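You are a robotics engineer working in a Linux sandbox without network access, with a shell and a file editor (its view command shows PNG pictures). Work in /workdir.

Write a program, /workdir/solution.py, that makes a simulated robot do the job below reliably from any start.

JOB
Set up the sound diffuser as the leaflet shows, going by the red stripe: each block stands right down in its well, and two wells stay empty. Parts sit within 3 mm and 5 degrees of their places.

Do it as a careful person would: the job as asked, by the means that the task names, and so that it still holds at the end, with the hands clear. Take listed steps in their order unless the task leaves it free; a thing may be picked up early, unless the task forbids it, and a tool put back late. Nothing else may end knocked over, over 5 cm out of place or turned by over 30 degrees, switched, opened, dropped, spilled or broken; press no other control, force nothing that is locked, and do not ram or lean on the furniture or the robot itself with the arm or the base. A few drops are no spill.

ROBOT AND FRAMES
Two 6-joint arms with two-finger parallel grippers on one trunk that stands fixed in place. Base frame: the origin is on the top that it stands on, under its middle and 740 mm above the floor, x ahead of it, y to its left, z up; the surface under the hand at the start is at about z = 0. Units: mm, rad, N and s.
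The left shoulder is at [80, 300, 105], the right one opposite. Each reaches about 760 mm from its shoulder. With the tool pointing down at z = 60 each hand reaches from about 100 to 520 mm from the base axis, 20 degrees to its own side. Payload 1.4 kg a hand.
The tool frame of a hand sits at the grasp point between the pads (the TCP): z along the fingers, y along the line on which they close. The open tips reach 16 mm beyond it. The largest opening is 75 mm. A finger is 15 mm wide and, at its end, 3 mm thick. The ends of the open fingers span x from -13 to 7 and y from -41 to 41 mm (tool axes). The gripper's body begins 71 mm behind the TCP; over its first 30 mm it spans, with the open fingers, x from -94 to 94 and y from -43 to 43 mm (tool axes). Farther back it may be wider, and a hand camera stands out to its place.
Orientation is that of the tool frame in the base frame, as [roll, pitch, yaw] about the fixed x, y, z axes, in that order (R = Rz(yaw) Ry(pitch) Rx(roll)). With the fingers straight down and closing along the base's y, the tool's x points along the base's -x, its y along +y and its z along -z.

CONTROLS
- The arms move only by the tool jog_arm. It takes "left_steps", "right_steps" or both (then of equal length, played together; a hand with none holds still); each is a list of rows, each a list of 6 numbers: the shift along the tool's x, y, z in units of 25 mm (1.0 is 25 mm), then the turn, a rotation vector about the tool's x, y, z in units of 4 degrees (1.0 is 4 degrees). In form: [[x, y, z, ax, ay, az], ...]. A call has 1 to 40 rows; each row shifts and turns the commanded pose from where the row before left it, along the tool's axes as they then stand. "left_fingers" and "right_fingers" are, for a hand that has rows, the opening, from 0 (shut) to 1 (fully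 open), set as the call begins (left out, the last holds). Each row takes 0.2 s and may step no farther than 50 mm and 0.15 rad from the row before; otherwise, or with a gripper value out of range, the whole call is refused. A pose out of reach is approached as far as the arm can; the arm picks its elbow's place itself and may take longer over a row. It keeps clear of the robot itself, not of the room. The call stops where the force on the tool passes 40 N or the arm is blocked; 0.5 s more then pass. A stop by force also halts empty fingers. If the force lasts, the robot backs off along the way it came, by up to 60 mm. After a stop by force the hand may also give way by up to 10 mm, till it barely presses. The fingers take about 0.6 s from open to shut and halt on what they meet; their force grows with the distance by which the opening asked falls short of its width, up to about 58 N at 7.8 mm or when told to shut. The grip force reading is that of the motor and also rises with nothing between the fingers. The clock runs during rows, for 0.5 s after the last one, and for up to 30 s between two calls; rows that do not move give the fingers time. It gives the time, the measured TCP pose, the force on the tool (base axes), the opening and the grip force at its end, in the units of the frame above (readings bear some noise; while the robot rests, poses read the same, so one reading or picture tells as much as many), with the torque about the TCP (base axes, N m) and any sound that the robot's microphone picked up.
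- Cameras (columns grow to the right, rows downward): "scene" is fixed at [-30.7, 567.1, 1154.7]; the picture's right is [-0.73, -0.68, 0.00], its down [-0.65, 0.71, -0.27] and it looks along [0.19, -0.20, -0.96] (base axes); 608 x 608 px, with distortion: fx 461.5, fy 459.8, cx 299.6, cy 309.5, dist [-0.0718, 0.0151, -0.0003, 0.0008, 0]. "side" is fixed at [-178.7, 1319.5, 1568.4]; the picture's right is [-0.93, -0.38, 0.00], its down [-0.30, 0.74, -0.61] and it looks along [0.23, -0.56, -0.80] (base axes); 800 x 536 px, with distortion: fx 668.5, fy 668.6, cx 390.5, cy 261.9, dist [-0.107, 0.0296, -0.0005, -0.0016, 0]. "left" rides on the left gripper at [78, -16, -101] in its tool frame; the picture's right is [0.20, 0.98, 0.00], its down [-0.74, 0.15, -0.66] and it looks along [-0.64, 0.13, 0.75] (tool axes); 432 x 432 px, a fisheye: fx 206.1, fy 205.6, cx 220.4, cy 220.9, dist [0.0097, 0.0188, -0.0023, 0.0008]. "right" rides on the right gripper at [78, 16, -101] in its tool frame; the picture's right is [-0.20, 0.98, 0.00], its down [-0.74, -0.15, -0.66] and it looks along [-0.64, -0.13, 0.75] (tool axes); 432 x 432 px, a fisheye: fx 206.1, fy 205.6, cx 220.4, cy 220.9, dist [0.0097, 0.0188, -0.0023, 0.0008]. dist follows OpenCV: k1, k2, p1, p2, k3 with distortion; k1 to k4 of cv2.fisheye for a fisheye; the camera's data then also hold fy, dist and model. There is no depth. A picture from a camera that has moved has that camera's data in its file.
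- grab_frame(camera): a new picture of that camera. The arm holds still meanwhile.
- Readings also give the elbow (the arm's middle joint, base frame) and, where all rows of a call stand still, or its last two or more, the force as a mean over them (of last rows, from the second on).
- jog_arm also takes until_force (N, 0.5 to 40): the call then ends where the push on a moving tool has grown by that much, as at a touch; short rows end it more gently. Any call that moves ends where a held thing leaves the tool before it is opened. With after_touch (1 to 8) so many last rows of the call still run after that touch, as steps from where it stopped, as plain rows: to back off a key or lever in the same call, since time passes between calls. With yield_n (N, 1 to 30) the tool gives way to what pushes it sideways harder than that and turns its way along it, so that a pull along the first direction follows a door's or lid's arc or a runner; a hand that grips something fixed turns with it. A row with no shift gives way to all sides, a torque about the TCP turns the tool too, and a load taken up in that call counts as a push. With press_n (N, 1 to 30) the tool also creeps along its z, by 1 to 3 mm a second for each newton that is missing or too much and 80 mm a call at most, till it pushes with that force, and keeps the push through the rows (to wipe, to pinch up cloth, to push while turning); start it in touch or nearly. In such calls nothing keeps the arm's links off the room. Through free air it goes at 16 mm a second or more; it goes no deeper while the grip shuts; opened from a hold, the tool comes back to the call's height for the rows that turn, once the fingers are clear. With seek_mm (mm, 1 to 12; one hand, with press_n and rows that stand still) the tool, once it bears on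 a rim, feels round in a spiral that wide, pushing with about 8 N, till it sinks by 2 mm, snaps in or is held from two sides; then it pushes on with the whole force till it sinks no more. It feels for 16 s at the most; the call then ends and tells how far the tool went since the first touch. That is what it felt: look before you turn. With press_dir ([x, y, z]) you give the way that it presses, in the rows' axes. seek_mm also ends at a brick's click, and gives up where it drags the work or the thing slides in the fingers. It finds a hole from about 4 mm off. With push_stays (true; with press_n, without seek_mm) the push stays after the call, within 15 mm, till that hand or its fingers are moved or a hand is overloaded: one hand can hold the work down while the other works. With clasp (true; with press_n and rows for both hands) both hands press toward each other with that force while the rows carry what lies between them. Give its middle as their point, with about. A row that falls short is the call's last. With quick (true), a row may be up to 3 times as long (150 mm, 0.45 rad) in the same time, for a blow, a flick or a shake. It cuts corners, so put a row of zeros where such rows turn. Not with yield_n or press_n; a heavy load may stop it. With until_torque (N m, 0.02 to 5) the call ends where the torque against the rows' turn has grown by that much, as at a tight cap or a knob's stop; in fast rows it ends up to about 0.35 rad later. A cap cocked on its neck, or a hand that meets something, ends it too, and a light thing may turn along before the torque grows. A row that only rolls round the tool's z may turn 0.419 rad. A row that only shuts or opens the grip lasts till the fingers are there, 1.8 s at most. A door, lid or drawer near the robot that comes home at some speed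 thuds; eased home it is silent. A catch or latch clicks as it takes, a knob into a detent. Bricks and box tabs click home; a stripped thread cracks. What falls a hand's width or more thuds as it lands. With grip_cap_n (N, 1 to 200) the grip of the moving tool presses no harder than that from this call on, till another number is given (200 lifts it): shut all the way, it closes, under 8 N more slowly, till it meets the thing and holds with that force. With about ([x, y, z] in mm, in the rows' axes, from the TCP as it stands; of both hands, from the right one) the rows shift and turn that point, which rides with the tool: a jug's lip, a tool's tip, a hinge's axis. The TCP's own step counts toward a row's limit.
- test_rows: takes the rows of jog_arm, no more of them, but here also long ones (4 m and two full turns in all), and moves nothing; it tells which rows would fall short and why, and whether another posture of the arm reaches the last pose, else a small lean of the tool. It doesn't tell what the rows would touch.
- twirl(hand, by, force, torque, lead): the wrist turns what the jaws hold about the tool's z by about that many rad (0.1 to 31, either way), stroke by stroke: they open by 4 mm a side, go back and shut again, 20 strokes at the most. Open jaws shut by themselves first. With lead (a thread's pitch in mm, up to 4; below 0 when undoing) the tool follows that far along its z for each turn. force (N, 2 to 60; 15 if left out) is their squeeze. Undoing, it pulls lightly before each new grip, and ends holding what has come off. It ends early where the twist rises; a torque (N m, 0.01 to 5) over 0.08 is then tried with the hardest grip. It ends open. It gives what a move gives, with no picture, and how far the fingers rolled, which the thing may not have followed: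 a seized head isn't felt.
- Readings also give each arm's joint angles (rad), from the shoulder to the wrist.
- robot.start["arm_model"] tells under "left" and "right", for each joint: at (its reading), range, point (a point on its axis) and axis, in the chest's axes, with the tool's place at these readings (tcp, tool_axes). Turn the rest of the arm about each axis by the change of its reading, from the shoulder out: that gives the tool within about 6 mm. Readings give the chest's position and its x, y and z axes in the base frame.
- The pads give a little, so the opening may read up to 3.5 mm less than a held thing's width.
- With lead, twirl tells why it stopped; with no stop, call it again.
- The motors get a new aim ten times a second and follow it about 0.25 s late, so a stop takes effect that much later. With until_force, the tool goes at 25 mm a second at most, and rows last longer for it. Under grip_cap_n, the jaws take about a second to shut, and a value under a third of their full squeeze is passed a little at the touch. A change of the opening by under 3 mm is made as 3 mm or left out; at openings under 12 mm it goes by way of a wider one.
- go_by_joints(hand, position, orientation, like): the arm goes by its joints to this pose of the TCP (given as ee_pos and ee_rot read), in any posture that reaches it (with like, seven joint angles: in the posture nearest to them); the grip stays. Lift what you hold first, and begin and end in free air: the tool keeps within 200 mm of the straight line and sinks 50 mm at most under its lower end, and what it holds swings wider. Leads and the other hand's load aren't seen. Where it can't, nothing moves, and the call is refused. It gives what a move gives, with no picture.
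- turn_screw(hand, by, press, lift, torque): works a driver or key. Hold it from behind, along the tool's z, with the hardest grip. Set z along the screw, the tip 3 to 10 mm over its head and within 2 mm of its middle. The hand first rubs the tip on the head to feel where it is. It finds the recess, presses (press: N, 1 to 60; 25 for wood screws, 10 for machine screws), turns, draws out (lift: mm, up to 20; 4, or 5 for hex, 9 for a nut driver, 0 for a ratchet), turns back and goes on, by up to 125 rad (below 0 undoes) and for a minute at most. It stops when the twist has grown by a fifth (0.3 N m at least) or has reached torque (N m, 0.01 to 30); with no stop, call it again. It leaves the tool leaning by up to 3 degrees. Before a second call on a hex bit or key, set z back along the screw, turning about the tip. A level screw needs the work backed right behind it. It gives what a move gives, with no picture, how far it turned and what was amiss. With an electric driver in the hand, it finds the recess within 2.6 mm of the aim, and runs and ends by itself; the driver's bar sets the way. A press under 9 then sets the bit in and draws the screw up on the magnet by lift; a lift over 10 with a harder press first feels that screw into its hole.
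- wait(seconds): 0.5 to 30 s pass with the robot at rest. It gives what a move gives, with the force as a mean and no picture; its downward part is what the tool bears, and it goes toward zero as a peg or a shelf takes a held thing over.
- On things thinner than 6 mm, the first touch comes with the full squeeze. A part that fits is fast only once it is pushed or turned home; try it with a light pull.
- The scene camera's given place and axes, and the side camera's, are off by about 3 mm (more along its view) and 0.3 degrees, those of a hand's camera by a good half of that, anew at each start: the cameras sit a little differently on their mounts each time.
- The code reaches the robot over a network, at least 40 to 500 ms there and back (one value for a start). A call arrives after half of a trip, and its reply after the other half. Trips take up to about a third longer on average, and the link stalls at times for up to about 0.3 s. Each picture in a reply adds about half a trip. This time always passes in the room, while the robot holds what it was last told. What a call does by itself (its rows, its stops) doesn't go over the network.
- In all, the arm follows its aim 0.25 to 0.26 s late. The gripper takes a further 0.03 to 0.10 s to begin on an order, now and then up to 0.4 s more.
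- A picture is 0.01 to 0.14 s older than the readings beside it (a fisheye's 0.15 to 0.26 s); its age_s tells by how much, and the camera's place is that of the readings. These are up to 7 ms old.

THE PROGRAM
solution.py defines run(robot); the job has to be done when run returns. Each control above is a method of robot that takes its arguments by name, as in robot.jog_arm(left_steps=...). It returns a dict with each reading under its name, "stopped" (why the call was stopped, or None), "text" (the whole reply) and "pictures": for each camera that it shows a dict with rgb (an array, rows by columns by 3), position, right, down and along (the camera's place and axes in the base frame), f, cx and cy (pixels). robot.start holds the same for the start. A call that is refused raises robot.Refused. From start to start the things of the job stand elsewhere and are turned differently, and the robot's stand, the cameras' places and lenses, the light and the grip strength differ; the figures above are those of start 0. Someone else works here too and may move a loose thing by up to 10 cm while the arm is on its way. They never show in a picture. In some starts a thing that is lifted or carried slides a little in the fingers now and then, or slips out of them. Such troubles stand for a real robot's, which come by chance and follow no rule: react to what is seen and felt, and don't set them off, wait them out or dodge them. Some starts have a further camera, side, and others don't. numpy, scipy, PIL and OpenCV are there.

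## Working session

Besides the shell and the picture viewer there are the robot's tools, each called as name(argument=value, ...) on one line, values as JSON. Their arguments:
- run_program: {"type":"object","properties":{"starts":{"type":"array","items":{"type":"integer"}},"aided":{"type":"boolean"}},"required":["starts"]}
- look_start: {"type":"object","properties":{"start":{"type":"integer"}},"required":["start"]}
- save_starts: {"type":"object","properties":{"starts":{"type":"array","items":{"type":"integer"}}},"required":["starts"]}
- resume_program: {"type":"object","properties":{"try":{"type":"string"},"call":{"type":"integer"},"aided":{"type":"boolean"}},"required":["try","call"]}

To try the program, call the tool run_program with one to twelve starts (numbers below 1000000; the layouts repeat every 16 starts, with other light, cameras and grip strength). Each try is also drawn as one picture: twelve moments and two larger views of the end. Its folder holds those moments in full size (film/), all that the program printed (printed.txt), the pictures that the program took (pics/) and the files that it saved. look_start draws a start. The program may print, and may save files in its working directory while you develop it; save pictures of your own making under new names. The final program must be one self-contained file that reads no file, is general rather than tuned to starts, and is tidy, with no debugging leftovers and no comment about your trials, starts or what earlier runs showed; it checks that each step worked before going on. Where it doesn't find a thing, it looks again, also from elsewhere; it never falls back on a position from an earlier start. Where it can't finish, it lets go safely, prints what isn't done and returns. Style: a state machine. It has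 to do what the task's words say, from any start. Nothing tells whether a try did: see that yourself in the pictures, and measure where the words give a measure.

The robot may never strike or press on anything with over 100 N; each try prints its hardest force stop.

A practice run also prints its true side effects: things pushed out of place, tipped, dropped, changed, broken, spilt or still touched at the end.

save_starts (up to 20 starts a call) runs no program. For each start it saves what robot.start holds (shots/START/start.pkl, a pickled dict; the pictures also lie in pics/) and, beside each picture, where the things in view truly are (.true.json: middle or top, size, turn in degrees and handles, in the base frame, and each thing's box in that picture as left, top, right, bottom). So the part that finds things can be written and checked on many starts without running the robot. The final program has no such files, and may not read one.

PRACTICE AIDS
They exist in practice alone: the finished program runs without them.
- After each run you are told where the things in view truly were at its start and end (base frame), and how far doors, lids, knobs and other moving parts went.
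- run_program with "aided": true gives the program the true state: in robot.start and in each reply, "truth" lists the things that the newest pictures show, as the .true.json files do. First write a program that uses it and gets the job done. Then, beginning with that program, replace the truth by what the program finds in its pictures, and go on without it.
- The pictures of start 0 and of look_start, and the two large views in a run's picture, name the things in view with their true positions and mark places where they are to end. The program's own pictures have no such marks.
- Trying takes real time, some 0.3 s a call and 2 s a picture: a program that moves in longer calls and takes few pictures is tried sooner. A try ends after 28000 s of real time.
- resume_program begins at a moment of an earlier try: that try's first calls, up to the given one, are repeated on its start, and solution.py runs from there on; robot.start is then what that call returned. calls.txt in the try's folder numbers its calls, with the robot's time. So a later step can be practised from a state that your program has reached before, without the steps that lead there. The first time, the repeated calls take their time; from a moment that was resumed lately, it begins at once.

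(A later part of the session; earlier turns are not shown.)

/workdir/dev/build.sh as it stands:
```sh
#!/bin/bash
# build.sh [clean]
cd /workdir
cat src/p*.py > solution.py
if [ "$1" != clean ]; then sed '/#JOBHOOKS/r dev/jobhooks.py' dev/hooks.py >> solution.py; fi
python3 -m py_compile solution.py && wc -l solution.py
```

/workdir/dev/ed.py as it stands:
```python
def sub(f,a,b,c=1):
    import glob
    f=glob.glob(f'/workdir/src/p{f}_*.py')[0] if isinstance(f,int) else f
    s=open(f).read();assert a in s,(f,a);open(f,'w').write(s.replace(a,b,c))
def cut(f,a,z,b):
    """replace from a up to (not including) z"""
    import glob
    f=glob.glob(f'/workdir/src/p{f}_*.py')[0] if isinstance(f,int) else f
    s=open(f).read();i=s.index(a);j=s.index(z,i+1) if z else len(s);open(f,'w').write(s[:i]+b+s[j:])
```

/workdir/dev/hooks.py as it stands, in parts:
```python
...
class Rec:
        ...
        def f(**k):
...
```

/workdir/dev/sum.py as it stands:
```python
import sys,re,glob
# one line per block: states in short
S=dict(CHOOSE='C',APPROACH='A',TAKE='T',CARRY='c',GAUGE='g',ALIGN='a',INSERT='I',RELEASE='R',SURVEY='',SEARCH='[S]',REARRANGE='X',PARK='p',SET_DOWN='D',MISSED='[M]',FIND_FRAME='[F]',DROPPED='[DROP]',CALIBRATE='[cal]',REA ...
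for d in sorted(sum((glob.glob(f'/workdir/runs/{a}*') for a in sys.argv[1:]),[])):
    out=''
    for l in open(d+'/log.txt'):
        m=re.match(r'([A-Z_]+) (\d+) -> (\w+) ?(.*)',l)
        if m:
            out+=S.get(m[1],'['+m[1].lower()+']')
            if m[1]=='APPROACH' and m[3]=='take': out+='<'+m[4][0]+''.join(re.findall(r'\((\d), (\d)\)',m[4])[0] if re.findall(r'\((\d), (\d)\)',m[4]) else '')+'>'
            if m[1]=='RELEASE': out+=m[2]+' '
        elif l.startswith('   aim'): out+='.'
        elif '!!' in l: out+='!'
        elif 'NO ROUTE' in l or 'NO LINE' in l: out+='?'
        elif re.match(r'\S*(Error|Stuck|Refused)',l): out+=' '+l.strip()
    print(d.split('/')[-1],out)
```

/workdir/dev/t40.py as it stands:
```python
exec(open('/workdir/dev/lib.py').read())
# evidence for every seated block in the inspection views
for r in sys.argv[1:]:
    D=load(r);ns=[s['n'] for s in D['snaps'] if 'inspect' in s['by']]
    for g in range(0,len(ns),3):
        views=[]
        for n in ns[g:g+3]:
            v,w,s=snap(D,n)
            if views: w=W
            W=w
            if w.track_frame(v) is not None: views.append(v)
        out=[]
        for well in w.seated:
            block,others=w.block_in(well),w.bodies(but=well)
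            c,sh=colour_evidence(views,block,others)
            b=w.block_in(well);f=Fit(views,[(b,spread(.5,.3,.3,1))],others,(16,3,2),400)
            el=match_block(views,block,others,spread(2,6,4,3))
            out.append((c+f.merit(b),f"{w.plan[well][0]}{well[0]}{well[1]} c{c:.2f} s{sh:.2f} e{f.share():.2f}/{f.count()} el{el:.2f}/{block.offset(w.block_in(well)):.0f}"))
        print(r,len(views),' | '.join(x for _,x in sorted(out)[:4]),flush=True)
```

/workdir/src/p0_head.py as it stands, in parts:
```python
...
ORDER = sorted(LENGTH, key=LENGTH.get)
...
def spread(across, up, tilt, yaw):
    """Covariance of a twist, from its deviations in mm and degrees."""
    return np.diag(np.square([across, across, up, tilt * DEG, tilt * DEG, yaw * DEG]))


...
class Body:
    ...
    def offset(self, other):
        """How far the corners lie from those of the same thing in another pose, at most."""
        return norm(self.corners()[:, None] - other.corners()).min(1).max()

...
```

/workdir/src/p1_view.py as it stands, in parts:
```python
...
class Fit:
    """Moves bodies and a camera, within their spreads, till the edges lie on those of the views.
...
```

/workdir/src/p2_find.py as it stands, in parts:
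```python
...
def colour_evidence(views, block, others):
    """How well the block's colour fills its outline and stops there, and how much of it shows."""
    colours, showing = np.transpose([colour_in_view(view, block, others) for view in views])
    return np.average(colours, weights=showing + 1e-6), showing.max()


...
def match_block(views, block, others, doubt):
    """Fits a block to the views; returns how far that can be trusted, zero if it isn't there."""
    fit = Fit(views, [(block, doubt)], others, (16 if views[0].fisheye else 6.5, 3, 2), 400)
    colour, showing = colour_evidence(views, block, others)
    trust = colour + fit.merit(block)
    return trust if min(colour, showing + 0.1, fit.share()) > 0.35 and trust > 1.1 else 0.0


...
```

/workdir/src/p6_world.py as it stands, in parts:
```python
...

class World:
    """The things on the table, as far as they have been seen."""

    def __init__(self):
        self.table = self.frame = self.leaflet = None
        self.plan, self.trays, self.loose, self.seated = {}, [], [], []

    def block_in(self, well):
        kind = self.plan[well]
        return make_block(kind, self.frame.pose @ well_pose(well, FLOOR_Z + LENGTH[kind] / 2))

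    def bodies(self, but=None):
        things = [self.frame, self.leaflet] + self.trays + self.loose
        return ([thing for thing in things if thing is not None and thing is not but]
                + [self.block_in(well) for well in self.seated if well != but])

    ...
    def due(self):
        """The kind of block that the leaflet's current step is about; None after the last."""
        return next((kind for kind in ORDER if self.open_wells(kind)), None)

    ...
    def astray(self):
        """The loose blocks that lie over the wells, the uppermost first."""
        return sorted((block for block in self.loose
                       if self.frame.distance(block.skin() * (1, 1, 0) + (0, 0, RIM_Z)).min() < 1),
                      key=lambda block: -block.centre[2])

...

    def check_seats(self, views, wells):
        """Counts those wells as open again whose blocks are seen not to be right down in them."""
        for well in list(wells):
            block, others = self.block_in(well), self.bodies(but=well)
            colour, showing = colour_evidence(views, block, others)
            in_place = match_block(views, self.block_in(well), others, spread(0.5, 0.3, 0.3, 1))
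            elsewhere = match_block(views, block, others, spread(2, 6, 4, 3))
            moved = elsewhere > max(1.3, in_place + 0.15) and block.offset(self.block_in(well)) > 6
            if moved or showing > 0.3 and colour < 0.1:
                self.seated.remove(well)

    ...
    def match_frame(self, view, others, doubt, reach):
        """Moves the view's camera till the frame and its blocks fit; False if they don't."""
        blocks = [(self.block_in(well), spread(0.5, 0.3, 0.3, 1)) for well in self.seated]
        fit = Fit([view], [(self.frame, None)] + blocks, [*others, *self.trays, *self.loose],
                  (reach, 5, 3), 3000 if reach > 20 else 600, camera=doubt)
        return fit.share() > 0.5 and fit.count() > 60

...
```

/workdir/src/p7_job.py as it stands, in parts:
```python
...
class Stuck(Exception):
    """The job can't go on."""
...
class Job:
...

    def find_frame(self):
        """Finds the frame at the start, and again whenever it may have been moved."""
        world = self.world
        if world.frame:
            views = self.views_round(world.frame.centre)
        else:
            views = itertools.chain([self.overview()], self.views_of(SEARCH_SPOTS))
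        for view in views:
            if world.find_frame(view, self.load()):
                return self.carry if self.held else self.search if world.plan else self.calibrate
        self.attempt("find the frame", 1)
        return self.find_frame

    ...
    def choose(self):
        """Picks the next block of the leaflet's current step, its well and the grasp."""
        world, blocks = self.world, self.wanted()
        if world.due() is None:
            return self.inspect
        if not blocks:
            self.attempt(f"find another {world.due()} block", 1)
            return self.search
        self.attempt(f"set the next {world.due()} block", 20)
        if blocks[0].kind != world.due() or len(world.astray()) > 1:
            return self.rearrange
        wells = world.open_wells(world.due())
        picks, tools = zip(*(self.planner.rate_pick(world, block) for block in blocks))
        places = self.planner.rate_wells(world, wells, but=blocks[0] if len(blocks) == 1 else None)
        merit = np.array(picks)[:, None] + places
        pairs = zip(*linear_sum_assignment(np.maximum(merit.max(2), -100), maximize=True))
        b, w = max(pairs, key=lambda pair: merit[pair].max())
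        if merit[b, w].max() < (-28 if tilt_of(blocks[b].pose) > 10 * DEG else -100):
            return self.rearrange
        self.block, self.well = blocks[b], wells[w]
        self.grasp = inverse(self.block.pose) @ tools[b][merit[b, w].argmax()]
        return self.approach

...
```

```bash
cd /workdir && python3 - <<'E'
exec(open('/workdir/dev/ed.py').read())
cut(6,"    def check_seats","    def find_frame",'''    def unseated(self, views, well):
        """Whether the views show that a well's block isn't right down in it."""
        seated, block, others = self.block_in(well), self.block_in(well), self.bodies(but=well)
        colour, showing = colour_evidence(views, seated, others)
        in_place = colour + Fit(views, [(seated, WELL_PLAY)], others, (6.5, 3, 2), 0).merit(seated)
        if showing > 0.3 and colour < 0.1 or showing > 0.6 and in_place < 0.45:
            return True
        elsewhere = match_block(views, block, others, spread(2, 6, 4, 3))
        return elsewhere > max(1.3, in_place + 0.15) and block.offset(seated) > 6

    def check_seats(self, views, wells):
        """Counts wells as open again; as a fallen block may hide shorter ones, these can wait."""
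        for kind in reversed(ORDER):
            faulty = [w for w in wells if self.plan[w] == kind and self.unseated(views, w)]
            if faulty:
                self.seated = [well for well in self.seated if well not in faulty]
                break

''')
sub(6,"(self.block_in(well), spread(0.5, 0.3, 0.3, 1))","(self.block_in(well), WELL_PLAY)")
sub(6,"class World:","WELL_PLAY = spread(0.5, 0.3, 0.3, 1)\n\n\nclass World:")
sub(7,"""        merit = np.array(picks)[:, None] + places
""","""        if not (np.isfinite(places).any() or world.astray()):
            raise Stuck(f"the hand can't get at the next {world.due()} block's well")
        merit = np.array(picks)[:, None] + places
""")
s=open('/workdir/dev/t40.py').read()
s=s.replace("(16,3,2),400)","(6.5,3,2),0)").replace("sorted(out)[:4]),","sorted(out)[:3]),[x for x in w.seated if w.unseated(views,x)],").replace("            out.append(","            if sh>.6: out.append(").replace("            el=match_block(views,block,others,spread(2,6,4,3))\n","            el=c+f.merit(b)\n")
open('/workdir/dev/t40.py','w').write(s)
E
(python3 dev/t40.py 022_start23 022_start24 022_start26 020_start20 020_start21 > /tmp/a.txt & python3 dev/t40.py 022_start28 022_start29 020_start22 021_start27 > /tmp/b.txt; wait); cat /tmp/a.txt /tmp/b.txt
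```

```text
022_start23 3 b03 c0.21 s1.00 e0.12/17 el0.32/0 | w01 c0.51 s1.00 e0.44/29 el0.95/0 | o10 c0.61 s0.98 e0.44/33 el1.05/0 [(0, 3)]
022_start24 3 w01 c0.44 s0.99 e0.32/20 el0.76/0 | w20 c0.46 s0.87 e0.53/17 el0.99/0 | o10 c0.62 s0.98 e0.42/31 el1.04/0 []
022_start26 3 w01 c0.50 s1.00 e0.36/27 el0.86/0 | o10 c0.64 s0.99 e0.45/27 el1.09/0 | w20 c0.52 s0.88 e0.63/22 el1.15/0 []
020_start20 3 w01 c0.40 s1.00 e0.37/23 el0.77/0 | w20 c0.44 s0.93 e0.40/14 el0.81/0 | o10 c0.63 s0.98 e0.42/28 el1.06/0 []
020_start21 3 w01 c0.45 s1.00 e0.24/16 el0.69/0 | w20 c0.44 s0.86 e0.45/15 el0.90/0 | o10 c0.60 s0.98 e0.39/27 el0.99/0 []
022_start28 3 b03 c0.46 s1.00 e0.13/23 el0.60/0 | w01 c0.39 s1.00 e0.35/26 el0.75/0 | w20 c0.43 s0.92 e0.59/20 el1.02/0 [(0, 3)]
022_start28 3 w01 c0.39 s1.00 e0.36/21 el0.75/0 | w20 c0.41 s0.93 e0.51/18 el0.93/0 | o10 c0.63 s0.98 e0.33/20 el0.97/0 []
022_start29 3 b32 c-0.05 s0.97 e0.39/14 el0.31/0 | t23 c0.24 s0.83 e0.11/9 el0.31/0 | o12 c0.47 s0.97 e0.14/8 el0.55/0 [(2, 3), (3, 2)]
022_start29 3 w01 c0.47 s1.00 e0.45/30 el0.92/0 | w20 c0.53 s0.95 e0.54/19 el1.07/0 | o10 c0.67 s0.98 e0.48/29 el1.15/0 []
020_start22 3 w01 c0.52 s1.00 e0.53/31 el1.05/0 | w20 c0.55 s0.92 e0.57/20 el1.13/0 | o10 c0.65 s0.98 e0.52/31 el1.17/0 []
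021_start27 3 o10 c0.59 s0.99 e0.36/27 el0.95/0 | w20 c0.52 s0.82 e0.48/14 el0.97/0 | w01 c0.51 s0.99 e0.52/23 el1.04/0 []
```

```bash
cd /workdir && dev/build.sh
```

```text
2227 solution.py
```

run_program(starts=[100,101,102,103,104,105,106,107,108,109,110,111])

```text
start 100: the program ran to its end; ended at 1248 s after 404 calls; force stops 0; side effects: none; picture: runs/023_start100/film.png
truly, at the start (base frame, mm): diffuser frame middle [260.0, 260.0, 20.0], turned -90.0 degrees; short block middle [181.0, 499.0, 28.0], turned -95.0 degrees; short block middle [181.0, 88.0, 28.0], turned -88.0 degrees; short block middle [181.0, 566.0, 28.0], turned -92.0 degrees; short block middle [181.0, -180.0, 28.0], turned -85.0 degrees; short block middle [181.0, -113.0, 28.0], turned -89.0 degrees; medium block middle [181.0, 432.0, 40.0], turned -93.0 degrees; medium block middle [181.0, 633.0, 40.0], turned -86.0 degrees; medium block middle [181.0, 700.0, 40.0], turned -90.0 degrees; medium block middle [181.0, 21.0, 40.0], turned -94.0 degrees; long block middle [181.0, -46.0, 53.0], turned -87.0 degrees; long block middle [251.0, 466.0, 53.0], turned -91.0 degrees; long block middle [251.0, -146.0, 53.0], turned -95.0 degrees; long block middle [251.0, -79.0, 53.0], turned -88.0 degrees; extra long block middle [251.0, 600.0, 65.0], turned -92.0 degrees; extra long block middle [251.0, 667.0, 65.0], turned -85.0 degrees
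truly, at the end (base frame, mm): diffuser frame middle [260.0, 260.0, 20.0], turned -90.0 degrees; short block middle [280.0, 178.0, 48.0], turned 90.0 degrees; short block middle [198.0, 301.0, 48.0], turned -180.0 degrees; short block middle [280.0, 342.0, 48.0], turned 90.0 degrees; short block middle [240.0, 219.0, 48.0], turned 0.0 degrees; short block middle [322.0, 301.0, 48.0], turned 0.0 degrees; medium block middle [199.0, 178.0, 60.0], turned 180.0 degrees; medium block middle [240.0, 342.0, 60.0], turned 90.0 degrees; medium block middle [321.0, 219.0, 60.0], turned 90.0 degrees; medium block middle [239.0, 260.0, 60.0], turned -180.0 degrees; long block middle [322.0, 178.0, 73.0], turned -90.0 degrees; long block middle [281.0, 219.0, 73.0], turned 180.0 degrees; long block middle [322.0, 342.0, 73.0], turned 1.0 degrees; long block middle [240.0, 301.0, 73.0], turned 90.0 degrees; extra long block middle [240.0, 178.0, 85.0], turned 180.0 degrees; extra long block middle [281.0, 301.0, 85.0], turned -179.0 degrees
Done: all 18 blocks stand in their wells.
END t 1248.1 calls 404 real 2302 cpu 109

start 101: the program ran to its end; ended at 1208 s after 389 calls; force stops 0; side effects: none; picture: runs/023_start101/film.png
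truly, at the start (base frame, mm): diffuser frame middle [260.0, 260.0, 20.0], turned -90.0 degrees; short block middle [181.0, 499.0, 28.0], turned -95.0 degrees; short block middle [181.0, 88.0, 28.0], turned -88.0 degrees; short block middle [181.0, 566.0, 28.0], turned -92.0 degrees; short block middle [181.0, -180.0, 28.0], turned -85.0 degrees; short block middle [181.0, -113.0, 28.0], turned -89.0 degrees; medium block middle [181.0, 432.0, 40.0], turned -93.0 degrees; medium block middle [181.0, 633.0, 40.0], turned -86.0 degrees; medium block middle [181.0, 700.0, 40.0], turned -90.0 degrees; medium block middle [181.0, 21.0, 40.0], turned -94.0 degrees; long block middle [181.0, -46.0, 53.0], turned -87.0 degrees; long block middle [251.0, 466.0, 53.0], turned -91.0 degrees; long block middle [251.0, -146.0, 53.0], turned -95.0 degrees; long block middle [251.0, -79.0, 53.0], turned -88.0 degrees; extra long block middle [251.0, 600.0, 65.0], turned -92.0 degrees; extra long block middle [251.0, 667.0, 65.0], turned -85.0 degrees
truly, at the end (base frame, mm): diffuser frame middle [260.0, 260.0, 20.0], turned -90.0 degrees; short block middle [199.0, 301.0, 48.0], turned 89.0 degrees; short block middle [239.0, 219.0, 48.0], turned 90.0 degrees; short block middle [280.0, 178.0, 48.0], turned 90.0 degrees; short block middle [321.0, 301.0, 48.0], turned 0.0 degrees; short block middle [280.0, 342.0, 48.0], turned 0.0 degrees; medium block middle [199.0, 178.0, 60.0], turned -90.0 degrees; medium block middle [322.0, 219.0, 60.0], turned 90.0 degrees; medium block middle [239.0, 342.0, 60.0], turned 90.0 degrees; medium block middle [239.0, 260.0, 60.0], turned 0.0 degrees; long block middle [239.0, 301.0, 73.0], turned 1.0 degrees; long block middle [322.0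, 178.0, 73.0], turned 90.0 degrees; long block middle [281.0, 219.0, 73.0], turned -91.0 degrees; long block middle [321.0, 342.0, 73.0], turned 0.0 degrees; extra long block middle [240.0, 178.0, 85.0], turned 180.0 degrees; extra long block middle [281.0, 301.0, 85.0], turned -179.0 degrees
Done: all 18 blocks stand in their wells.
END t 1208.2 calls 389 real 2173 cpu 104

start 102: the program ran to its end; ended at 1215 s after 397 calls; force stops 0; side effects: none; picture: runs/023_start102/film.png
truly, at the start (base frame, mm): diffuser frame middle [260.0, 260.0, 20.0], turned -90.0 degrees; short block middle [184.0, 500.0, 28.0], turned -96.0 degrees; short block middle [181.0, 88.0, 28.0], turned -88.0 degrees; short block middle [185.0, 567.0, 28.0], turned -93.0 degrees; short block middle [181.0, -180.0, 28.0], turned -85.0 degrees; short block middle [181.0, -113.0, 28.0], turned -89.0 degrees; medium block middle [183.0, 433.0, 40.0], turned -94.0 degrees; medium block middle [186.0, 634.0, 40.0], turned -87.0 degrees; medium block middle [187.0, 701.0, 40.0], turned -91.0 degrees; medium block middle [181.0, 21.0, 40.0], turned -94.0 degrees; long block middle [181.0, -46.0, 53.0], turned -87.0 degrees; long block middle [253.0, 466.0, 53.0], turned -92.0 degrees; long block middle [251.0, -146.0, 53.0], turned -95.0 degrees; long block middle [251.0, -79.0, 53.0], turned -88.0 degrees; extra long block middle [255.0, 600.0, 65.0], turned -93.0 degrees; extra long block middle [256.0, 667.0, 65.0], turned -86.0 degrees
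truly, at the end (base frame, mm): diffuser frame middle [260.0, 260.0, 20.0], turned -90.0 degrees; short block middle [240.0, 219.0, 48.0], turned 90.0 degrees; short block middle [199.0, 301.0, 48.0], turned -180.0 degrees; short block middle [280.0, 178.0, 48.0], turned 180.0 degrees; short block middle [322.0, 301.0, 48.0], turned 0.0 degrees; short block middle [280.0, 342.0, 48.0], turned 0.0 degrees; medium block middle [322.0, 219.0, 60.0], turned -90.0 degrees; medium block middle [199.0, 178.0, 60.0], turned 90.0 degrees; medium block middle [240.0, 260.0, 60.0], turned 0.0 degrees; medium block middle [239.0, 342.0, 60.0], turned 90.0 degrees; long block middle [240.0, 301.0, 73.0], turned 0.0 degrees; long block middle [281.0, 219.0, 73.0], turned -180.0 degrees; long block middle [322.0, 342.0, 73.0], turned 0.0 degrees; long block middle [321.0, 178.0, 73.0], turned -90.0 degrees; extra long block middle [240.0, 178.0, 85.0], turned 180.0 degrees; extra long block middle [199.0, 342.0, 85.0], turned -180.0 degrees
Done: all 18 blocks stand in their wells.
END t 1215.0 calls 397 real 2244 cpu 109

start 103: the program ran to its end; ended at 1370 s after 456 calls; force stops 0; side effects: none; picture: runs/023_start103/film.png
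truly, at the start (base frame, mm): diffuser frame middle [260.0, 260.0, 20.0], turned -90.0 degrees; short block middle [181.0, 499.0, 28.0], turned -95.0 degrees; short block middle [181.0, 88.0, 28.0], turned -88.0 degrees; short block middle [181.0, 566.0, 28.0], turned -92.0 degrees; short block middle [181.0, -180.0, 28.0], turned -85.0 degrees; short block middle [181.0, -113.0, 28.0], turned -89.0 degrees; medium block middle [181.0, 432.0, 40.0], turned -93.0 degrees; medium block middle [181.0, 633.0, 40.0], turned -86.0 degrees; medium block middle [181.0, 700.0, 40.0], turned -90.0 degrees; medium block middle [181.0, 21.0, 40.0], turned -94.0 degrees; long block middle [181.0, -46.0, 53.0], turned -87.0 degrees; long block middle [251.0, 466.0, 53.0], turned -91.0 degrees; long block middle [251.0, -146.0, 53.0], turned -95.0 degrees; long block middle [251.0, -79.0, 53.0], turned -88.0 degrees; extra long block middle [251.0, 600.0, 65.0], turned -92.0 degrees; extra long block middle [251.0, 667.0, 65.0], turned -85.0 degrees
truly, at the end (base frame, mm): diffuser frame middle [260.0, 260.0, 20.0], turned -90.0 degrees; short block middle [198.0, 301.0, 48.0], turned 90.0 degrees; short block middle [281.0, 178.0, 48.0], turned 90.0 degrees; short block middle [240.0, 219.0, 48.0], turned 90.0 degrees; short block middle [322.0, 301.0, 48.0], turned 0.0 degrees; short block middle [280.0, 342.0, 48.0], turned 0.0 degrees; medium block middle [240.0, 260.0, 60.0], turned -180.0 degrees; medium block middle [322.0, 219.0, 60.0], turned 90.0 degrees; medium block middle [239.0, 342.0, 60.0], turned 90.0 degrees; medium block middle [198.0, 178.0, 60.0], turned -180.0 degrees; long block middle [239.0, 301.0, 73.0], turned 0.0 degrees; long block middle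 [281.0, 219.0, 73.0], turned 180.0 degrees; long block middle [322.0, 178.0, 73.0], turned -91.0 degrees; long block middle [322.0, 342.0, 73.0], turned 0.0 degrees; extra long block middle [199.0, 219.0, 85.0], turned 180.0 degrees; extra long block middle [281.0, 301.0, 85.0], turned -179.0 degrees
Done: all 18 blocks stand in their wells.
END t 1370.1 calls 456 real 2453 cpu 138

start 104: the program ran to its end; ended at 1090 s after 368 calls; force stops 0; side effects: none; picture: runs/023_start104/film.png
truly, at the start (base frame, mm): diffuser frame middle [256.0, 261.0, 20.0], turned -89.0 degrees; short block middle [181.0, 499.0, 28.0], turned -95.0 degrees; short block middle [181.0, 88.0, 28.0], turned -88.0 degrees; short block middle [181.0, 566.0, 28.0], turned -92.0 degrees; short block middle [181.0, -180.0, 28.0], turned -85.0 degrees; short block middle [181.0, -113.0, 28.0], turned -89.0 degrees; medium block middle [181.0, 432.0, 40.0], turned -93.0 degrees; medium block middle [181.0, 633.0, 40.0], turned -86.0 degrees; medium block middle [181.0, 700.0, 40.0], turned -90.0 degrees; medium block middle [181.0, 21.0, 40.0], turned -94.0 degrees; long block middle [181.0, -46.0, 53.0], turned -87.0 degrees; long block middle [251.0, 466.0, 53.0], turned -91.0 degrees; long block middle [251.0, -146.0, 53.0], turned -95.0 degrees; long block middle [251.0, -79.0, 53.0], turned -88.0 degrees; extra long block middle [251.0, 600.0, 65.0], turned -92.0 degrees; extra long block middle [251.0, 667.0, 65.0], turned -85.0 degrees
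truly, at the end (base frame, mm): diffuser frame middle [256.0, 261.0, 20.0], turned -89.0 degrees; short block middle [237.0, 220.0, 48.0], turned 91.0 degrees; short block middle [278.0, 179.0, 48.0], turned 91.0 degrees; short block middle [317.0, 303.0, 48.0], turned 91.0 degrees; short block middle [194.0, 301.0, 48.0], turned -90.0 degrees; short block middle [276.0, 344.0, 48.0], turned 1.0 degrees; medium block middle [234.0, 343.0, 60.0], turned -89.0 degrees; medium block middle [318.0, 221.0, 60.0], turned 91.0 degrees; medium block middle [197.0, 178.0, 60.0], turned 91.0 degrees; medium block middle [236.0, 261.0, 60.0], turned -179.0 degrees; long block middle [319.0, 181.0, 73.0], turned 1.0 degrees; long block middle [278.0, 220.0, 73.0], turned -179.0 degrees; long block middle [317.0, 344.0, 73.0], turned 1.0 degrees; long block middle [235.0, 302.0, 73.0], turned 92.0 degrees; extra long block middle [196.0, 219.0, 85.0], turned -179.0 degrees; extra long block middle [276.0, 302.0, 85.0], turned -179.0 degrees
Done: all 18 blocks stand in their wells.
END t 1090.2 calls 368 real 1983 cpu 99

start 105: the program ran to its end; ended at 1271 s after 430 calls; force stops 0; side effects: none; picture: runs/023_start105/film.png
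truly, at the start (base frame, mm): diffuser frame middle [260.0, 260.0, 20.0], turned -90.0 degrees; short block middle [181.0, 499.0, 28.0], turned -95.0 degrees; short block middle [181.0, 88.0, 28.0], turned -88.0 degrees; short block middle [181.0, 566.0, 28.0], turned -92.0 degrees; short block middle [181.0, -180.0, 28.0], turned -85.0 degrees; short block middle [181.0, -113.0, 28.0], turned -89.0 degrees; medium block middle [181.0, 432.0, 40.0], turned -93.0 degrees; medium block middle [181.0, 633.0, 40.0], turned -86.0 degrees; medium block middle [181.0, 700.0, 40.0], turned -90.0 degrees; medium block middle [181.0, 21.0, 40.0], turned -94.0 degrees; long block middle [181.0, -46.0, 53.0], turned -87.0 degrees; long block middle [251.0, 466.0, 53.0], turned -91.0 degrees; long block middle [251.0, -146.0, 53.0], turned -95.0 degrees; long block middle [251.0, -79.0, 53.0], turned -88.0 degrees; extra long block middle [251.0, 600.0, 65.0], turned -92.0 degrees; extra long block middle [251.0, 667.0, 65.0], turned -85.0 degrees
truly, at the end (base frame, mm): diffuser frame middle [260.0, 260.0, 20.0], turned -90.0 degrees; short block middle [199.0, 301.0, 48.0], turned 90.0 degrees; short block middle [280.0, 342.0, 48.0], turned 90.0 degrees; short block middle [240.0, 219.0, 48.0], turned -90.0 degrees; short block middle [322.0, 301.0, 48.0], turned 0.0 degrees; short block middle [280.0, 178.0, 48.0], turned 0.0 degrees; medium block middle [321.0, 219.0, 60.0], turned -90.0 degrees; medium block middle [240.0, 342.0, 60.0], turned 90.0 degrees; medium block middle [199.0, 178.0, 60.0], turned 0.0 degrees; medium block middle [240.0, 260.0, 60.0], turned 180.0 degrees; long block middle [240.0, 301.0, 73.0], turned -179.0 degrees; long block middle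 [281.0, 219.0, 73.0], turned -179.0 degrees; long block middle [322.0, 178.0, 73.0], turned -91.0 degrees; long block middle [322.0, 342.0, 73.0], turned -1.0 degrees; extra long block middle [199.0, 219.0, 85.0], turned -180.0 degrees; extra long block middle [281.0, 301.0, 85.0], turned -179.0 degrees
Done: all 18 blocks stand in their wells.
END t 1270.9 calls 430 real 2324 cpu 121

start 106: the program ran to its end; ended at 1757 s after 541 calls; force stops 0; side effects: none; picture: runs/023_start106/film.png
truly, at the start (base frame, mm): diffuser frame middle [260.0, 260.0, 20.0], turned -90.0 degrees; short block middle [181.0, 499.0, 28.0], turned -95.0 degrees; short block middle [181.0, 88.0, 28.0], turned -88.0 degrees; short block middle [181.0, 566.0, 28.0], turned -92.0 degrees; short block middle [181.0, -180.0, 28.0], turned -85.0 degrees; short block middle [181.0, -113.0, 28.0], turned -89.0 degrees; medium block middle [181.0, 432.0, 40.0], turned -93.0 degrees; medium block middle [181.0, 633.0, 40.0], turned -86.0 degrees; medium block middle [181.0, 700.0, 40.0], turned -90.0 degrees; medium block middle [181.0, 21.0, 40.0], turned -94.0 degrees; long block middle [181.0, -46.0, 53.0], turned -87.0 degrees; long block middle [251.0, 466.0, 53.0], turned -91.0 degrees; long block middle [251.0, -146.0, 53.0], turned -95.0 degrees; long block middle [251.0, -79.0, 53.0], turned -88.0 degrees; extra long block middle [251.0, 600.0, 65.0], turned -92.0 degrees; extra long block middle [251.0, 667.0, 65.0], turned -85.0 degrees
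truly, at the end (base frame, mm): diffuser frame middle [260.0, 260.0, 20.0], turned -90.0 degrees; short block middle [239.0, 219.0, 48.0], turned 90.0 degrees; short block middle [199.0, 301.0, 48.0], turned 90.0 degrees; short block middle [280.0, 178.0, 48.0], turned 180.0 degrees; short block middle [321.0, 301.0, 48.0], turned 0.0 degrees; short block middle [280.0, 342.0, 48.0], turned 0.0 degrees; medium block middle [240.0, 342.0, 60.0], turned 180.0 degrees; medium block middle [239.0, 260.0, 60.0], turned -180.0 degrees; medium block middle [199.0, 178.0, 60.0], turned 90.0 degrees; medium block middle [321.0, 219.0, 60.0], turned -90.0 degrees; long block middle [321.0, 178.0, 73.0], turned 180.0 degrees; long block middle [322.0, 342.0, 73.0], turned -90.0 degrees; long block middle [240.0, 301.0, 73.0], turned 0.0 degrees; long block middle [280.0, 219.0, 73.0], turned 0.0 degrees; extra long block middle [322.0, 260.0, 85.0], turned -180.0 degrees; extra long block middle [199.0, 342.0, 85.0], turned 180.0 degrees
Done: all 18 blocks stand in their wells.
END t 1756.9 calls 541 real 2905 cpu 172

start 107: the program ran to its end; ended at 1172 s after 399 calls; force stops 0; side effects: none; picture: runs/023_start107/film.png
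truly, at the start (base frame, mm): diffuser frame middle [260.0, 260.0, 20.0], turned -90.0 degrees; short block middle [181.0, 499.0, 28.0], turned -95.0 degrees; short block middle [181.0, 88.0, 28.0], turned -88.0 degrees; short block middle [181.0, 566.0, 28.0], turned -92.0 degrees; short block middle [181.0, -180.0, 28.0], turned -85.0 degrees; short block middle [181.0, -113.0, 28.0], turned -89.0 degrees; medium block middle [181.0, 432.0, 40.0], turned -93.0 degrees; medium block middle [181.0, 633.0, 40.0], turned -86.0 degrees; medium block middle [181.0, 700.0, 40.0], turned -90.0 degrees; medium block middle [181.0, 21.0, 40.0], turned -94.0 degrees; long block middle [181.0, -46.0, 53.0], turned -87.0 degrees; long block middle [251.0, 466.0, 53.0], turned -91.0 degrees; long block middle [251.0, -146.0, 53.0], turned -95.0 degrees; long block middle [251.0, -79.0, 53.0], turned -88.0 degrees; extra long block middle [251.0, 600.0, 65.0], turned -92.0 degrees; extra long block middle [251.0, 667.0, 65.0], turned -85.0 degrees
truly, at the end (base frame, mm): diffuser frame middle [260.0, 260.0, 20.0], turned -90.0 degrees; short block middle [280.0, 178.0, 48.0], turned 90.0 degrees; short block middle [198.0, 301.0, 48.0], turned 180.0 degrees; short block middle [281.0, 342.0, 48.0], turned 90.0 degrees; short block middle [240.0, 219.0, 48.0], turned 0.0 degrees; short block middle [322.0, 301.0, 48.0], turned 0.0 degrees; medium block middle [322.0, 219.0, 60.0], turned -90.0 degrees; medium block middle [199.0, 179.0, 60.0], turned 0.0 degrees; medium block middle [239.0, 342.0, 60.0], turned 90.0 degrees; medium block middle [240.0, 260.0, 60.0], turned -180.0 degrees; long block middle [321.0, 342.0, 73.0], turned 90.0 degrees; long block middle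 [281.0, 219.0, 73.0], turned -180.0 degrees; long block middle [322.0, 178.0, 73.0], turned -90.0 degrees; long block middle [240.0, 301.0, 73.0], turned 90.0 degrees; extra long block middle [239.0, 178.0, 85.0], turned 180.0 degrees; extra long block middle [280.0, 301.0, 85.0], turned -180.0 degrees
Done: all 18 blocks stand in their wells.
END t 1171.7 calls 399 real 2180 cpu 105

start 108: the program ran to its end; ended at 1165 s after 385 calls; force stops 0; side effects: none; picture: runs/023_start108/film.png
truly, at the start (base frame, mm): diffuser frame middle [260.0, 260.0, 20.0], turned -90.0 degrees; short block middle [173.0, 499.0, 28.0], turned -93.0 degrees; short block middle [181.0, 88.0, 28.0], turned -88.0 degrees; short block middle [171.0, 566.0, 28.0], turned -90.0 degrees; short block middle [181.0, -180.0, 28.0], turned -85.0 degrees; short block middle [181.0, -113.0, 28.0], turned -89.0 degrees; medium block middle [175.0, 432.0, 40.0], turned -91.0 degrees; medium block middle [168.0, 633.0, 40.0], turned -84.0 degrees; medium block middle [166.0, 700.0, 40.0], turned -88.0 degrees; medium block middle [181.0, 21.0, 40.0], turned -94.0 degrees; long block middle [181.0, -46.0, 53.0], turned -87.0 degrees; long block middle [244.0, 468.0, 53.0], turned -89.0 degrees; long block middle [251.0, -146.0, 53.0], turned -95.0 degrees; long block middle [251.0, -79.0, 53.0], turned -88.0 degrees; extra long block middle [239.0, 602.0, 65.0], turned -90.0 degrees; extra long block middle [237.0, 668.0, 65.0], turned -83.0 degrees
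truly, at the end (base frame, mm): diffuser frame middle [260.0, 260.0, 20.0], turned -90.0 degrees; short block middle [280.0, 178.0, 48.0], turned 90.0 degrees; short block middle [199.0, 301.0, 48.0], turned 180.0 degrees; short block middle [280.0, 342.0, 48.0], turned 90.0 degrees; short block middle [240.0, 219.0, 48.0], turned 0.0 degrees; short block middle [322.0, 301.0, 48.0], turned 0.0 degrees; medium block middle [240.0, 260.0, 60.0], turned 90.0 degrees; medium block middle [321.0, 219.0, 60.0], turned 90.0 degrees; medium block middle [240.0, 342.0, 60.0], turned 90.0 degrees; medium block middle [199.0, 178.0, 60.0], turned -90.0 degrees; long block middle [240.0, 301.0, 73.0], turned 90.0 degrees; long block middle [281.0, 219.0, 73.0], turned -180.0 degrees; long block middle [322.0, 342.0, 73.0], turned 0.0 degrees; long block middle [321.0, 178.0, 73.0], turned -90.0 degrees; extra long block middle [199.0, 219.0, 85.0], turned 180.0 degrees; extra long block middle [281.0, 301.0, 85.0], turned -179.0 degrees
Done: all 18 blocks stand in their wells.
END t 1165.3 calls 385 real 2154 cpu 109

start 109: the program ran to its end; ended at 1184 s after 396 calls; force stops 0; side effects: none; picture: runs/023_start109/film.png
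truly, at the start (base frame, mm): diffuser frame middle [260.0, 260.0, 20.0], turned -90.0 degrees; short block middle [181.0, 499.0, 28.0], turned -95.0 degrees; short block middle [181.0, 88.0, 28.0], turned -88.0 degrees; short block middle [181.0, 566.0, 28.0], turned -92.0 degrees; short block middle [181.0, -180.0, 28.0], turned -85.0 degrees; short block middle [181.0, -113.0, 28.0], turned -89.0 degrees; medium block middle [181.0, 432.0, 40.0], turned -93.0 degrees; medium block middle [181.0, 633.0, 40.0], turned -86.0 degrees; medium block middle [181.0, 700.0, 40.0], turned -90.0 degrees; medium block middle [181.0, 21.0, 40.0], turned -94.0 degrees; long block middle [181.0, -46.0, 53.0], turned -87.0 degrees; long block middle [251.0, 466.0, 53.0], turned -91.0 degrees; long block middle [251.0, -146.0, 53.0], turned -95.0 degrees; long block middle [251.0, -79.0, 53.0], turned -88.0 degrees; extra long block middle [251.0, 600.0, 65.0], turned -92.0 degrees; extra long block middle [251.0, 667.0, 65.0], turned -85.0 degrees
truly, at the end (base frame, mm): diffuser frame middle [260.0, 260.0, 20.0], turned -90.0 degrees; short block middle [199.0, 301.0, 48.0], turned 90.0 degrees; short block middle [280.0, 178.0, 48.0], turned 90.0 degrees; short block middle [321.0, 301.0, 48.0], turned 90.0 degrees; short block middle [240.0, 219.0, 48.0], turned -1.0 degrees; short block middle [280.0, 342.0, 48.0], turned 0.0 degrees; medium block middle [321.0, 219.0, 60.0], turned -91.0 degrees; medium block middle [199.0, 178.0, 60.0], turned 0.0 degrees; medium block middle [240.0, 342.0, 60.0], turned 91.0 degrees; medium block middle [239.0, 260.0, 60.0], turned 180.0 degrees; long block middle [322.0, 178.0, 73.0], turned 0.0 degrees; long block middle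 [281.0, 219.0, 73.0], turned -179.0 degrees; long block middle [322.0, 342.0, 73.0], turned 0.0 degrees; long block middle [240.0, 301.0, 73.0], turned 90.0 degrees; extra long block middle [198.0, 342.0, 85.0], turned -180.0 degrees; extra long block middle [281.0, 301.0, 85.0], turned -179.0 degrees
Done: all 18 blocks stand in their wells.
END t 1184.2 calls 396 real 2227 cpu 109

start 110: the program ran to its end; ended at 1155 s after 395 calls; force stops 0; side effects: none; picture: runs/023_start110/film.png
truly, at the start (base frame, mm): diffuser frame middle [260.0, 260.0, 20.0], turned -90.0 degrees; short block middle [151.0, 504.0, 28.0], turned -97.0 degrees; short block middle [181.0, 88.0, 28.0], turned -88.0 degrees; short block middle [153.0, 571.0, 28.0], turned -94.0 degrees; short block middle [181.0, -180.0, 28.0], turned -85.0 degrees; short block middle [181.0, -113.0, 28.0], turned -89.0 degrees; medium block middle [149.0, 437.0, 40.0], turned -95.0 degrees; medium block middle [155.0, 638.0, 40.0], turned -88.0 degrees; medium block middle [157.0, 705.0, 40.0], turned -92.0 degrees; medium block middle [181.0, 21.0, 40.0], turned -94.0 degrees; long block middle [181.0, -46.0, 53.0], turned -87.0 degrees; long block middle [220.0, 469.0, 53.0], turned -93.0 degrees; long block middle [251.0, -146.0, 53.0], turned -95.0 degrees; long block middle [251.0, -79.0, 53.0], turned -88.0 degrees; extra long block middle [224.0, 603.0, 65.0], turned -94.0 degrees; extra long block middle [226.0, 670.0, 65.0], turned -87.0 degrees
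truly, at the end (base frame, mm): diffuser frame middle [260.0, 260.0, 20.0], turned -90.0 degrees; short block middle [239.0, 219.0, 48.0], turned 90.0 degrees; short block middle [199.0, 301.0, 48.0], turned 90.0 degrees; short block middle [280.0, 178.0, 48.0], turned 90.0 degrees; short block middle [321.0, 301.0, 48.0], turned 0.0 degrees; short block middle [281.0, 342.0, 48.0], turned 0.0 degrees; medium block middle [239.0, 260.0, 60.0], turned 180.0 degrees; medium block middle [239.0, 342.0, 60.0], turned 90.0 degrees; medium block middle [322.0, 219.0, 60.0], turned 90.0 degrees; medium block middle [199.0, 178.0, 60.0], turned -90.0 degrees; long block middle [239.0, 301.0, 73.0], turned -179.0 degrees; long block middle [322.0, 178.0, 73.0], turned 89.0 degrees; long block middle [281.0, 219.0, 73.0], turned 0.0 degrees; long block middle [321.0, 342.0, 73.0], turned -1.0 degrees; extra long block middle [322.0, 260.0, 85.0], turned -179.0 degrees; extra long block middle [281.0, 301.0, 85.0], turned -179.0 degrees
Done: all 18 blocks stand in their wells.
END t 1154.7 calls 395 real 2191 cpu 108

start 111: the program ran to its end; ended at 1643 s after 533 calls; force stops 0; side effects: none; picture: runs/023_start111/film.png
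truly, at the start (base frame, mm): diffuser frame middle [260.0, 260.0, 20.0], turned -90.0 degrees; short block middle [170.0, 500.0, 28.0], turned -95.0 degrees; short block middle [181.0, 88.0, 28.0], turned -88.0 degrees; short block middle [170.0, 567.0, 28.0], turned -92.0 degrees; short block middle [181.0, -180.0, 28.0], turned -85.0 degrees; short block middle [181.0, -113.0, 28.0], turned -89.0 degrees; medium block middle [171.0, 433.0, 40.0], turned -93.0 degrees; medium block middle [170.0, 634.0, 40.0], turned -86.0 degrees; medium block middle [170.0, 701.0, 40.0], turned -90.0 degrees; medium block middle [181.0, 21.0, 40.0], turned -94.0 degrees; long block middle [181.0, -46.0, 53.0], turned -87.0 degrees; long block middle [241.0, 466.0, 53.0], turned -91.0 degrees; long block middle [251.0, -146.0, 53.0], turned -95.0 degrees; long block middle [251.0, -79.0, 53.0], turned -88.0 degrees; extra long block middle [240.0, 600.0, 65.0], turned -92.0 degrees; extra long block middle [240.0, 667.0, 65.0], turned -85.0 degrees
truly, at the end (base frame, mm): diffuser frame middle [260.0, 260.0, 20.0], turned -90.0 degrees; short block middle [280.0, 178.0, 48.0], turned 90.0 degrees; short block middle [199.0, 301.0, 48.0], turned -1.0 degrees; short block middle [239.0, 219.0, 48.0], turned 90.0 degrees; short block middle [322.0, 301.0, 48.0], turned -1.0 degrees; short block middle [280.0, 342.0, 48.0], turned 0.0 degrees; medium block middle [322.0, 219.0, 60.0], turned -90.0 degrees; medium block middle [199.0, 178.0, 60.0], turned 0.0 degrees; medium block middle [239.0, 342.0, 60.0], turned 90.0 degrees; medium block middle [239.0, 260.0, 60.0], turned -180.0 degrees; long block middle [240.0, 301.0, 73.0], turned 0.0 degrees; long block middle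 [322.0, 342.0, 73.0], turned -180.0 degrees; long block middle [281.0, 219.0, 73.0], turned -90.0 degrees; long block middle [322.0, 178.0, 73.0], turned -89.0 degrees; extra long block middle [240.0, 178.0, 85.0], turned 180.0 degrees; extra long block middle [281.0, 301.0, 85.0], turned -179.0 degrees
Done: all 18 blocks stand in their wells.
END t 1643.3 calls 533 real 2804 cpu 140
```

```bash
cd /workdir && python3 dev/sum.py 023 | sed -E 's/CA<[a-z][0-9]{2}>Tc\.g\.+aIR[0-9]+ /·/g'; cat > dev/ends.py <<'E'
import sys,glob,cv2,numpy as np
# the middle inspection picture of each try
ims=[]
for d in sorted(sum((glob.glob(f'/workdir/runs/{a}*') for a in sys.argv[1:]),[])):
    f=sorted(glob.glob(d+'/pics/*_left.png'))
    if len(f)<2: print(d,len(f));continue
    im=cv2.resize(cv2.imread(f[-2])[::-1,::-1][190:430,80:350],None,fx=1.5,fy=1.5,interpolation=cv2.INTER_CUBIC)
    cv2.putText(im,d.split('start')[-1]+' '+f[-2].split('/')[-1][:3],(5,25),0,.8,(0,0,255),2);ims.append(im)
while len(ims)%4: ims.append(0*ims[0])
cv2.imwrite('/workdir/v/a.png',np.vstack([np.hstack(ims[i:i+4]) for i in range(0,len(ims),4)]))
E
ls runs/023_start100 runs/023_start100/pics | head -20; ls runs/023_start100/pics | tail -4; python3 dev/ends.py 023
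```

```text
023_start100 [F][cal][read]···CA[M][S]····CA<o33>Tc.g..aIc.g.aIc.g.aIR209 ·······CA<b00>Tc.g...aIc.g.aIc.g..aIR357 ··C[inspect][fin]
023_start101 [F][cal][read]··········CA<t34>T[M][S]········C[inspect][fin]
023_start102 [F][cal][read]··CA<w24>Tc..gc.g..aIR101 ·····CA<o10>T!c[DROP][S]··········C[inspect][fin]
023_start103 [F][cal][read]·CA[M][S]···CXA<o>TcpgD····CA<o12>T!c[DROP][S]·CA<t30>Tc..gc.g.aIR278 ·CA<t23>Tc..gc.g..aIR320 ·CA<b32>T!c[DROP][S]·····C[inspect][fin]
023_start104 [F][cal][read]··················C[inspect][fin]
023_start105 [F][cal][read]·CA<w13>T[M][S]·····CA<o10>Tc..gc.g.aIR190 CA<o04>Tc..gc.g..aIR213 ·····CA<b32>T!c[DROP][S]···CA<b00>Tc..gc.g...aIR402 CA<b14>Tc..gc.g.aIR423 C[inspect][fin]
023_start106 [F][cal][read]·······CA[M][S]·CXA<b>TcpgDCXA[M][S]CXA<o>TcpgDCX!A[M][S]CX!A[M]!!!!!!![S]CX!!A<o>!!!T[M]!!!!!!![S]CX!!A[M]!!!!!!![S]CX!!A<o>!!!Tc!!pg!!!DC!!A<o12>!!!T!!c.!.g!c.g!!.!.!.a!I!!R346 C!!A<t30>!!!T!c.g!.!!.a!I!!R363 C!!A<t23>!!!T!c.g!!.a!I!!R378 C!!A<t34>!!!T!!c.g!.!!!.!.a!I!c.g!!!.a!I!!R406 C!!A<t11>!!!T!c.g!!.!.a!I!!R423 C!!A<b32>!!!T!c.g!!!.!.!.!.a!I!!R445 C!!A<b03>!!!!T!c.g!.!!.a!I!!R463 C!!A<b21>!!!T!c.!.g!c.g!!!!.!.a!I!!R486 C!!A<b00>!!!!T!c.g!.!!!.!.!.a!I!!R509 C!!A<b14>!!!!T!c.g!.!.!!!.!.!.a!I!!R534 C!!![inspect]![fin]
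023_start107 [F][cal][read]CA<w24>Tc.g.aIc.g..aIc.g.aIR73 ···CA<w13>Tc.g.aIc.g..aIc.g..aIR154 ·CA<o10>Tc..gc.g..aIR192 ···········C[inspect][fin]
023_start108 [F][cal][read]·CA[M][S]···············CA<b21>Tc..gc.g..aIR361 ·C[inspect][fin]
023_start109 [F][cal][read][S]···············CA<b00>Tc.g...ac.g.aIc.g..aIR348 ··C[inspect][fin]
023_start110 [F][cal][read]·····CA<o33>T!c[DROP][S]·····CA<t23>Tc..gc.g.aIR255 ·CA<t11>Tc..gc.g...aIR296 ·····C[inspect][fin]
023_start111 [F][cal][read][S]···CA<w20>Tc..gc.g.aIR132 ·CA<o33>Tc..gc.gac.gac.gac.gac..gc.g.....aIR199 [S]CA<o33>Tc..gc.g.aIc.g...aIc..gc.g.aIc.g.aIR258 CA<o10>Tc.g.aIc.g..aIc.g..aIR291 ··CA<t30>T!c[DROP][S]CA<t30>T[M][S]·····CA<b03>Tc..gc.g.aIR474 ···C[inspect][fin]
runs/023_start100:
calls.txt
film
film.png
log.pkl
log.txt
pics
printed.txt
solution.py

runs/023_start100/pics:
000_left.json
000_left.png
000_right.json
000_right.png
000_scene.json
000_scene.png
000_side.json
000_side.png
006_scene.json
450_left.json
450_left.png
452_left.json
452_left.png
```

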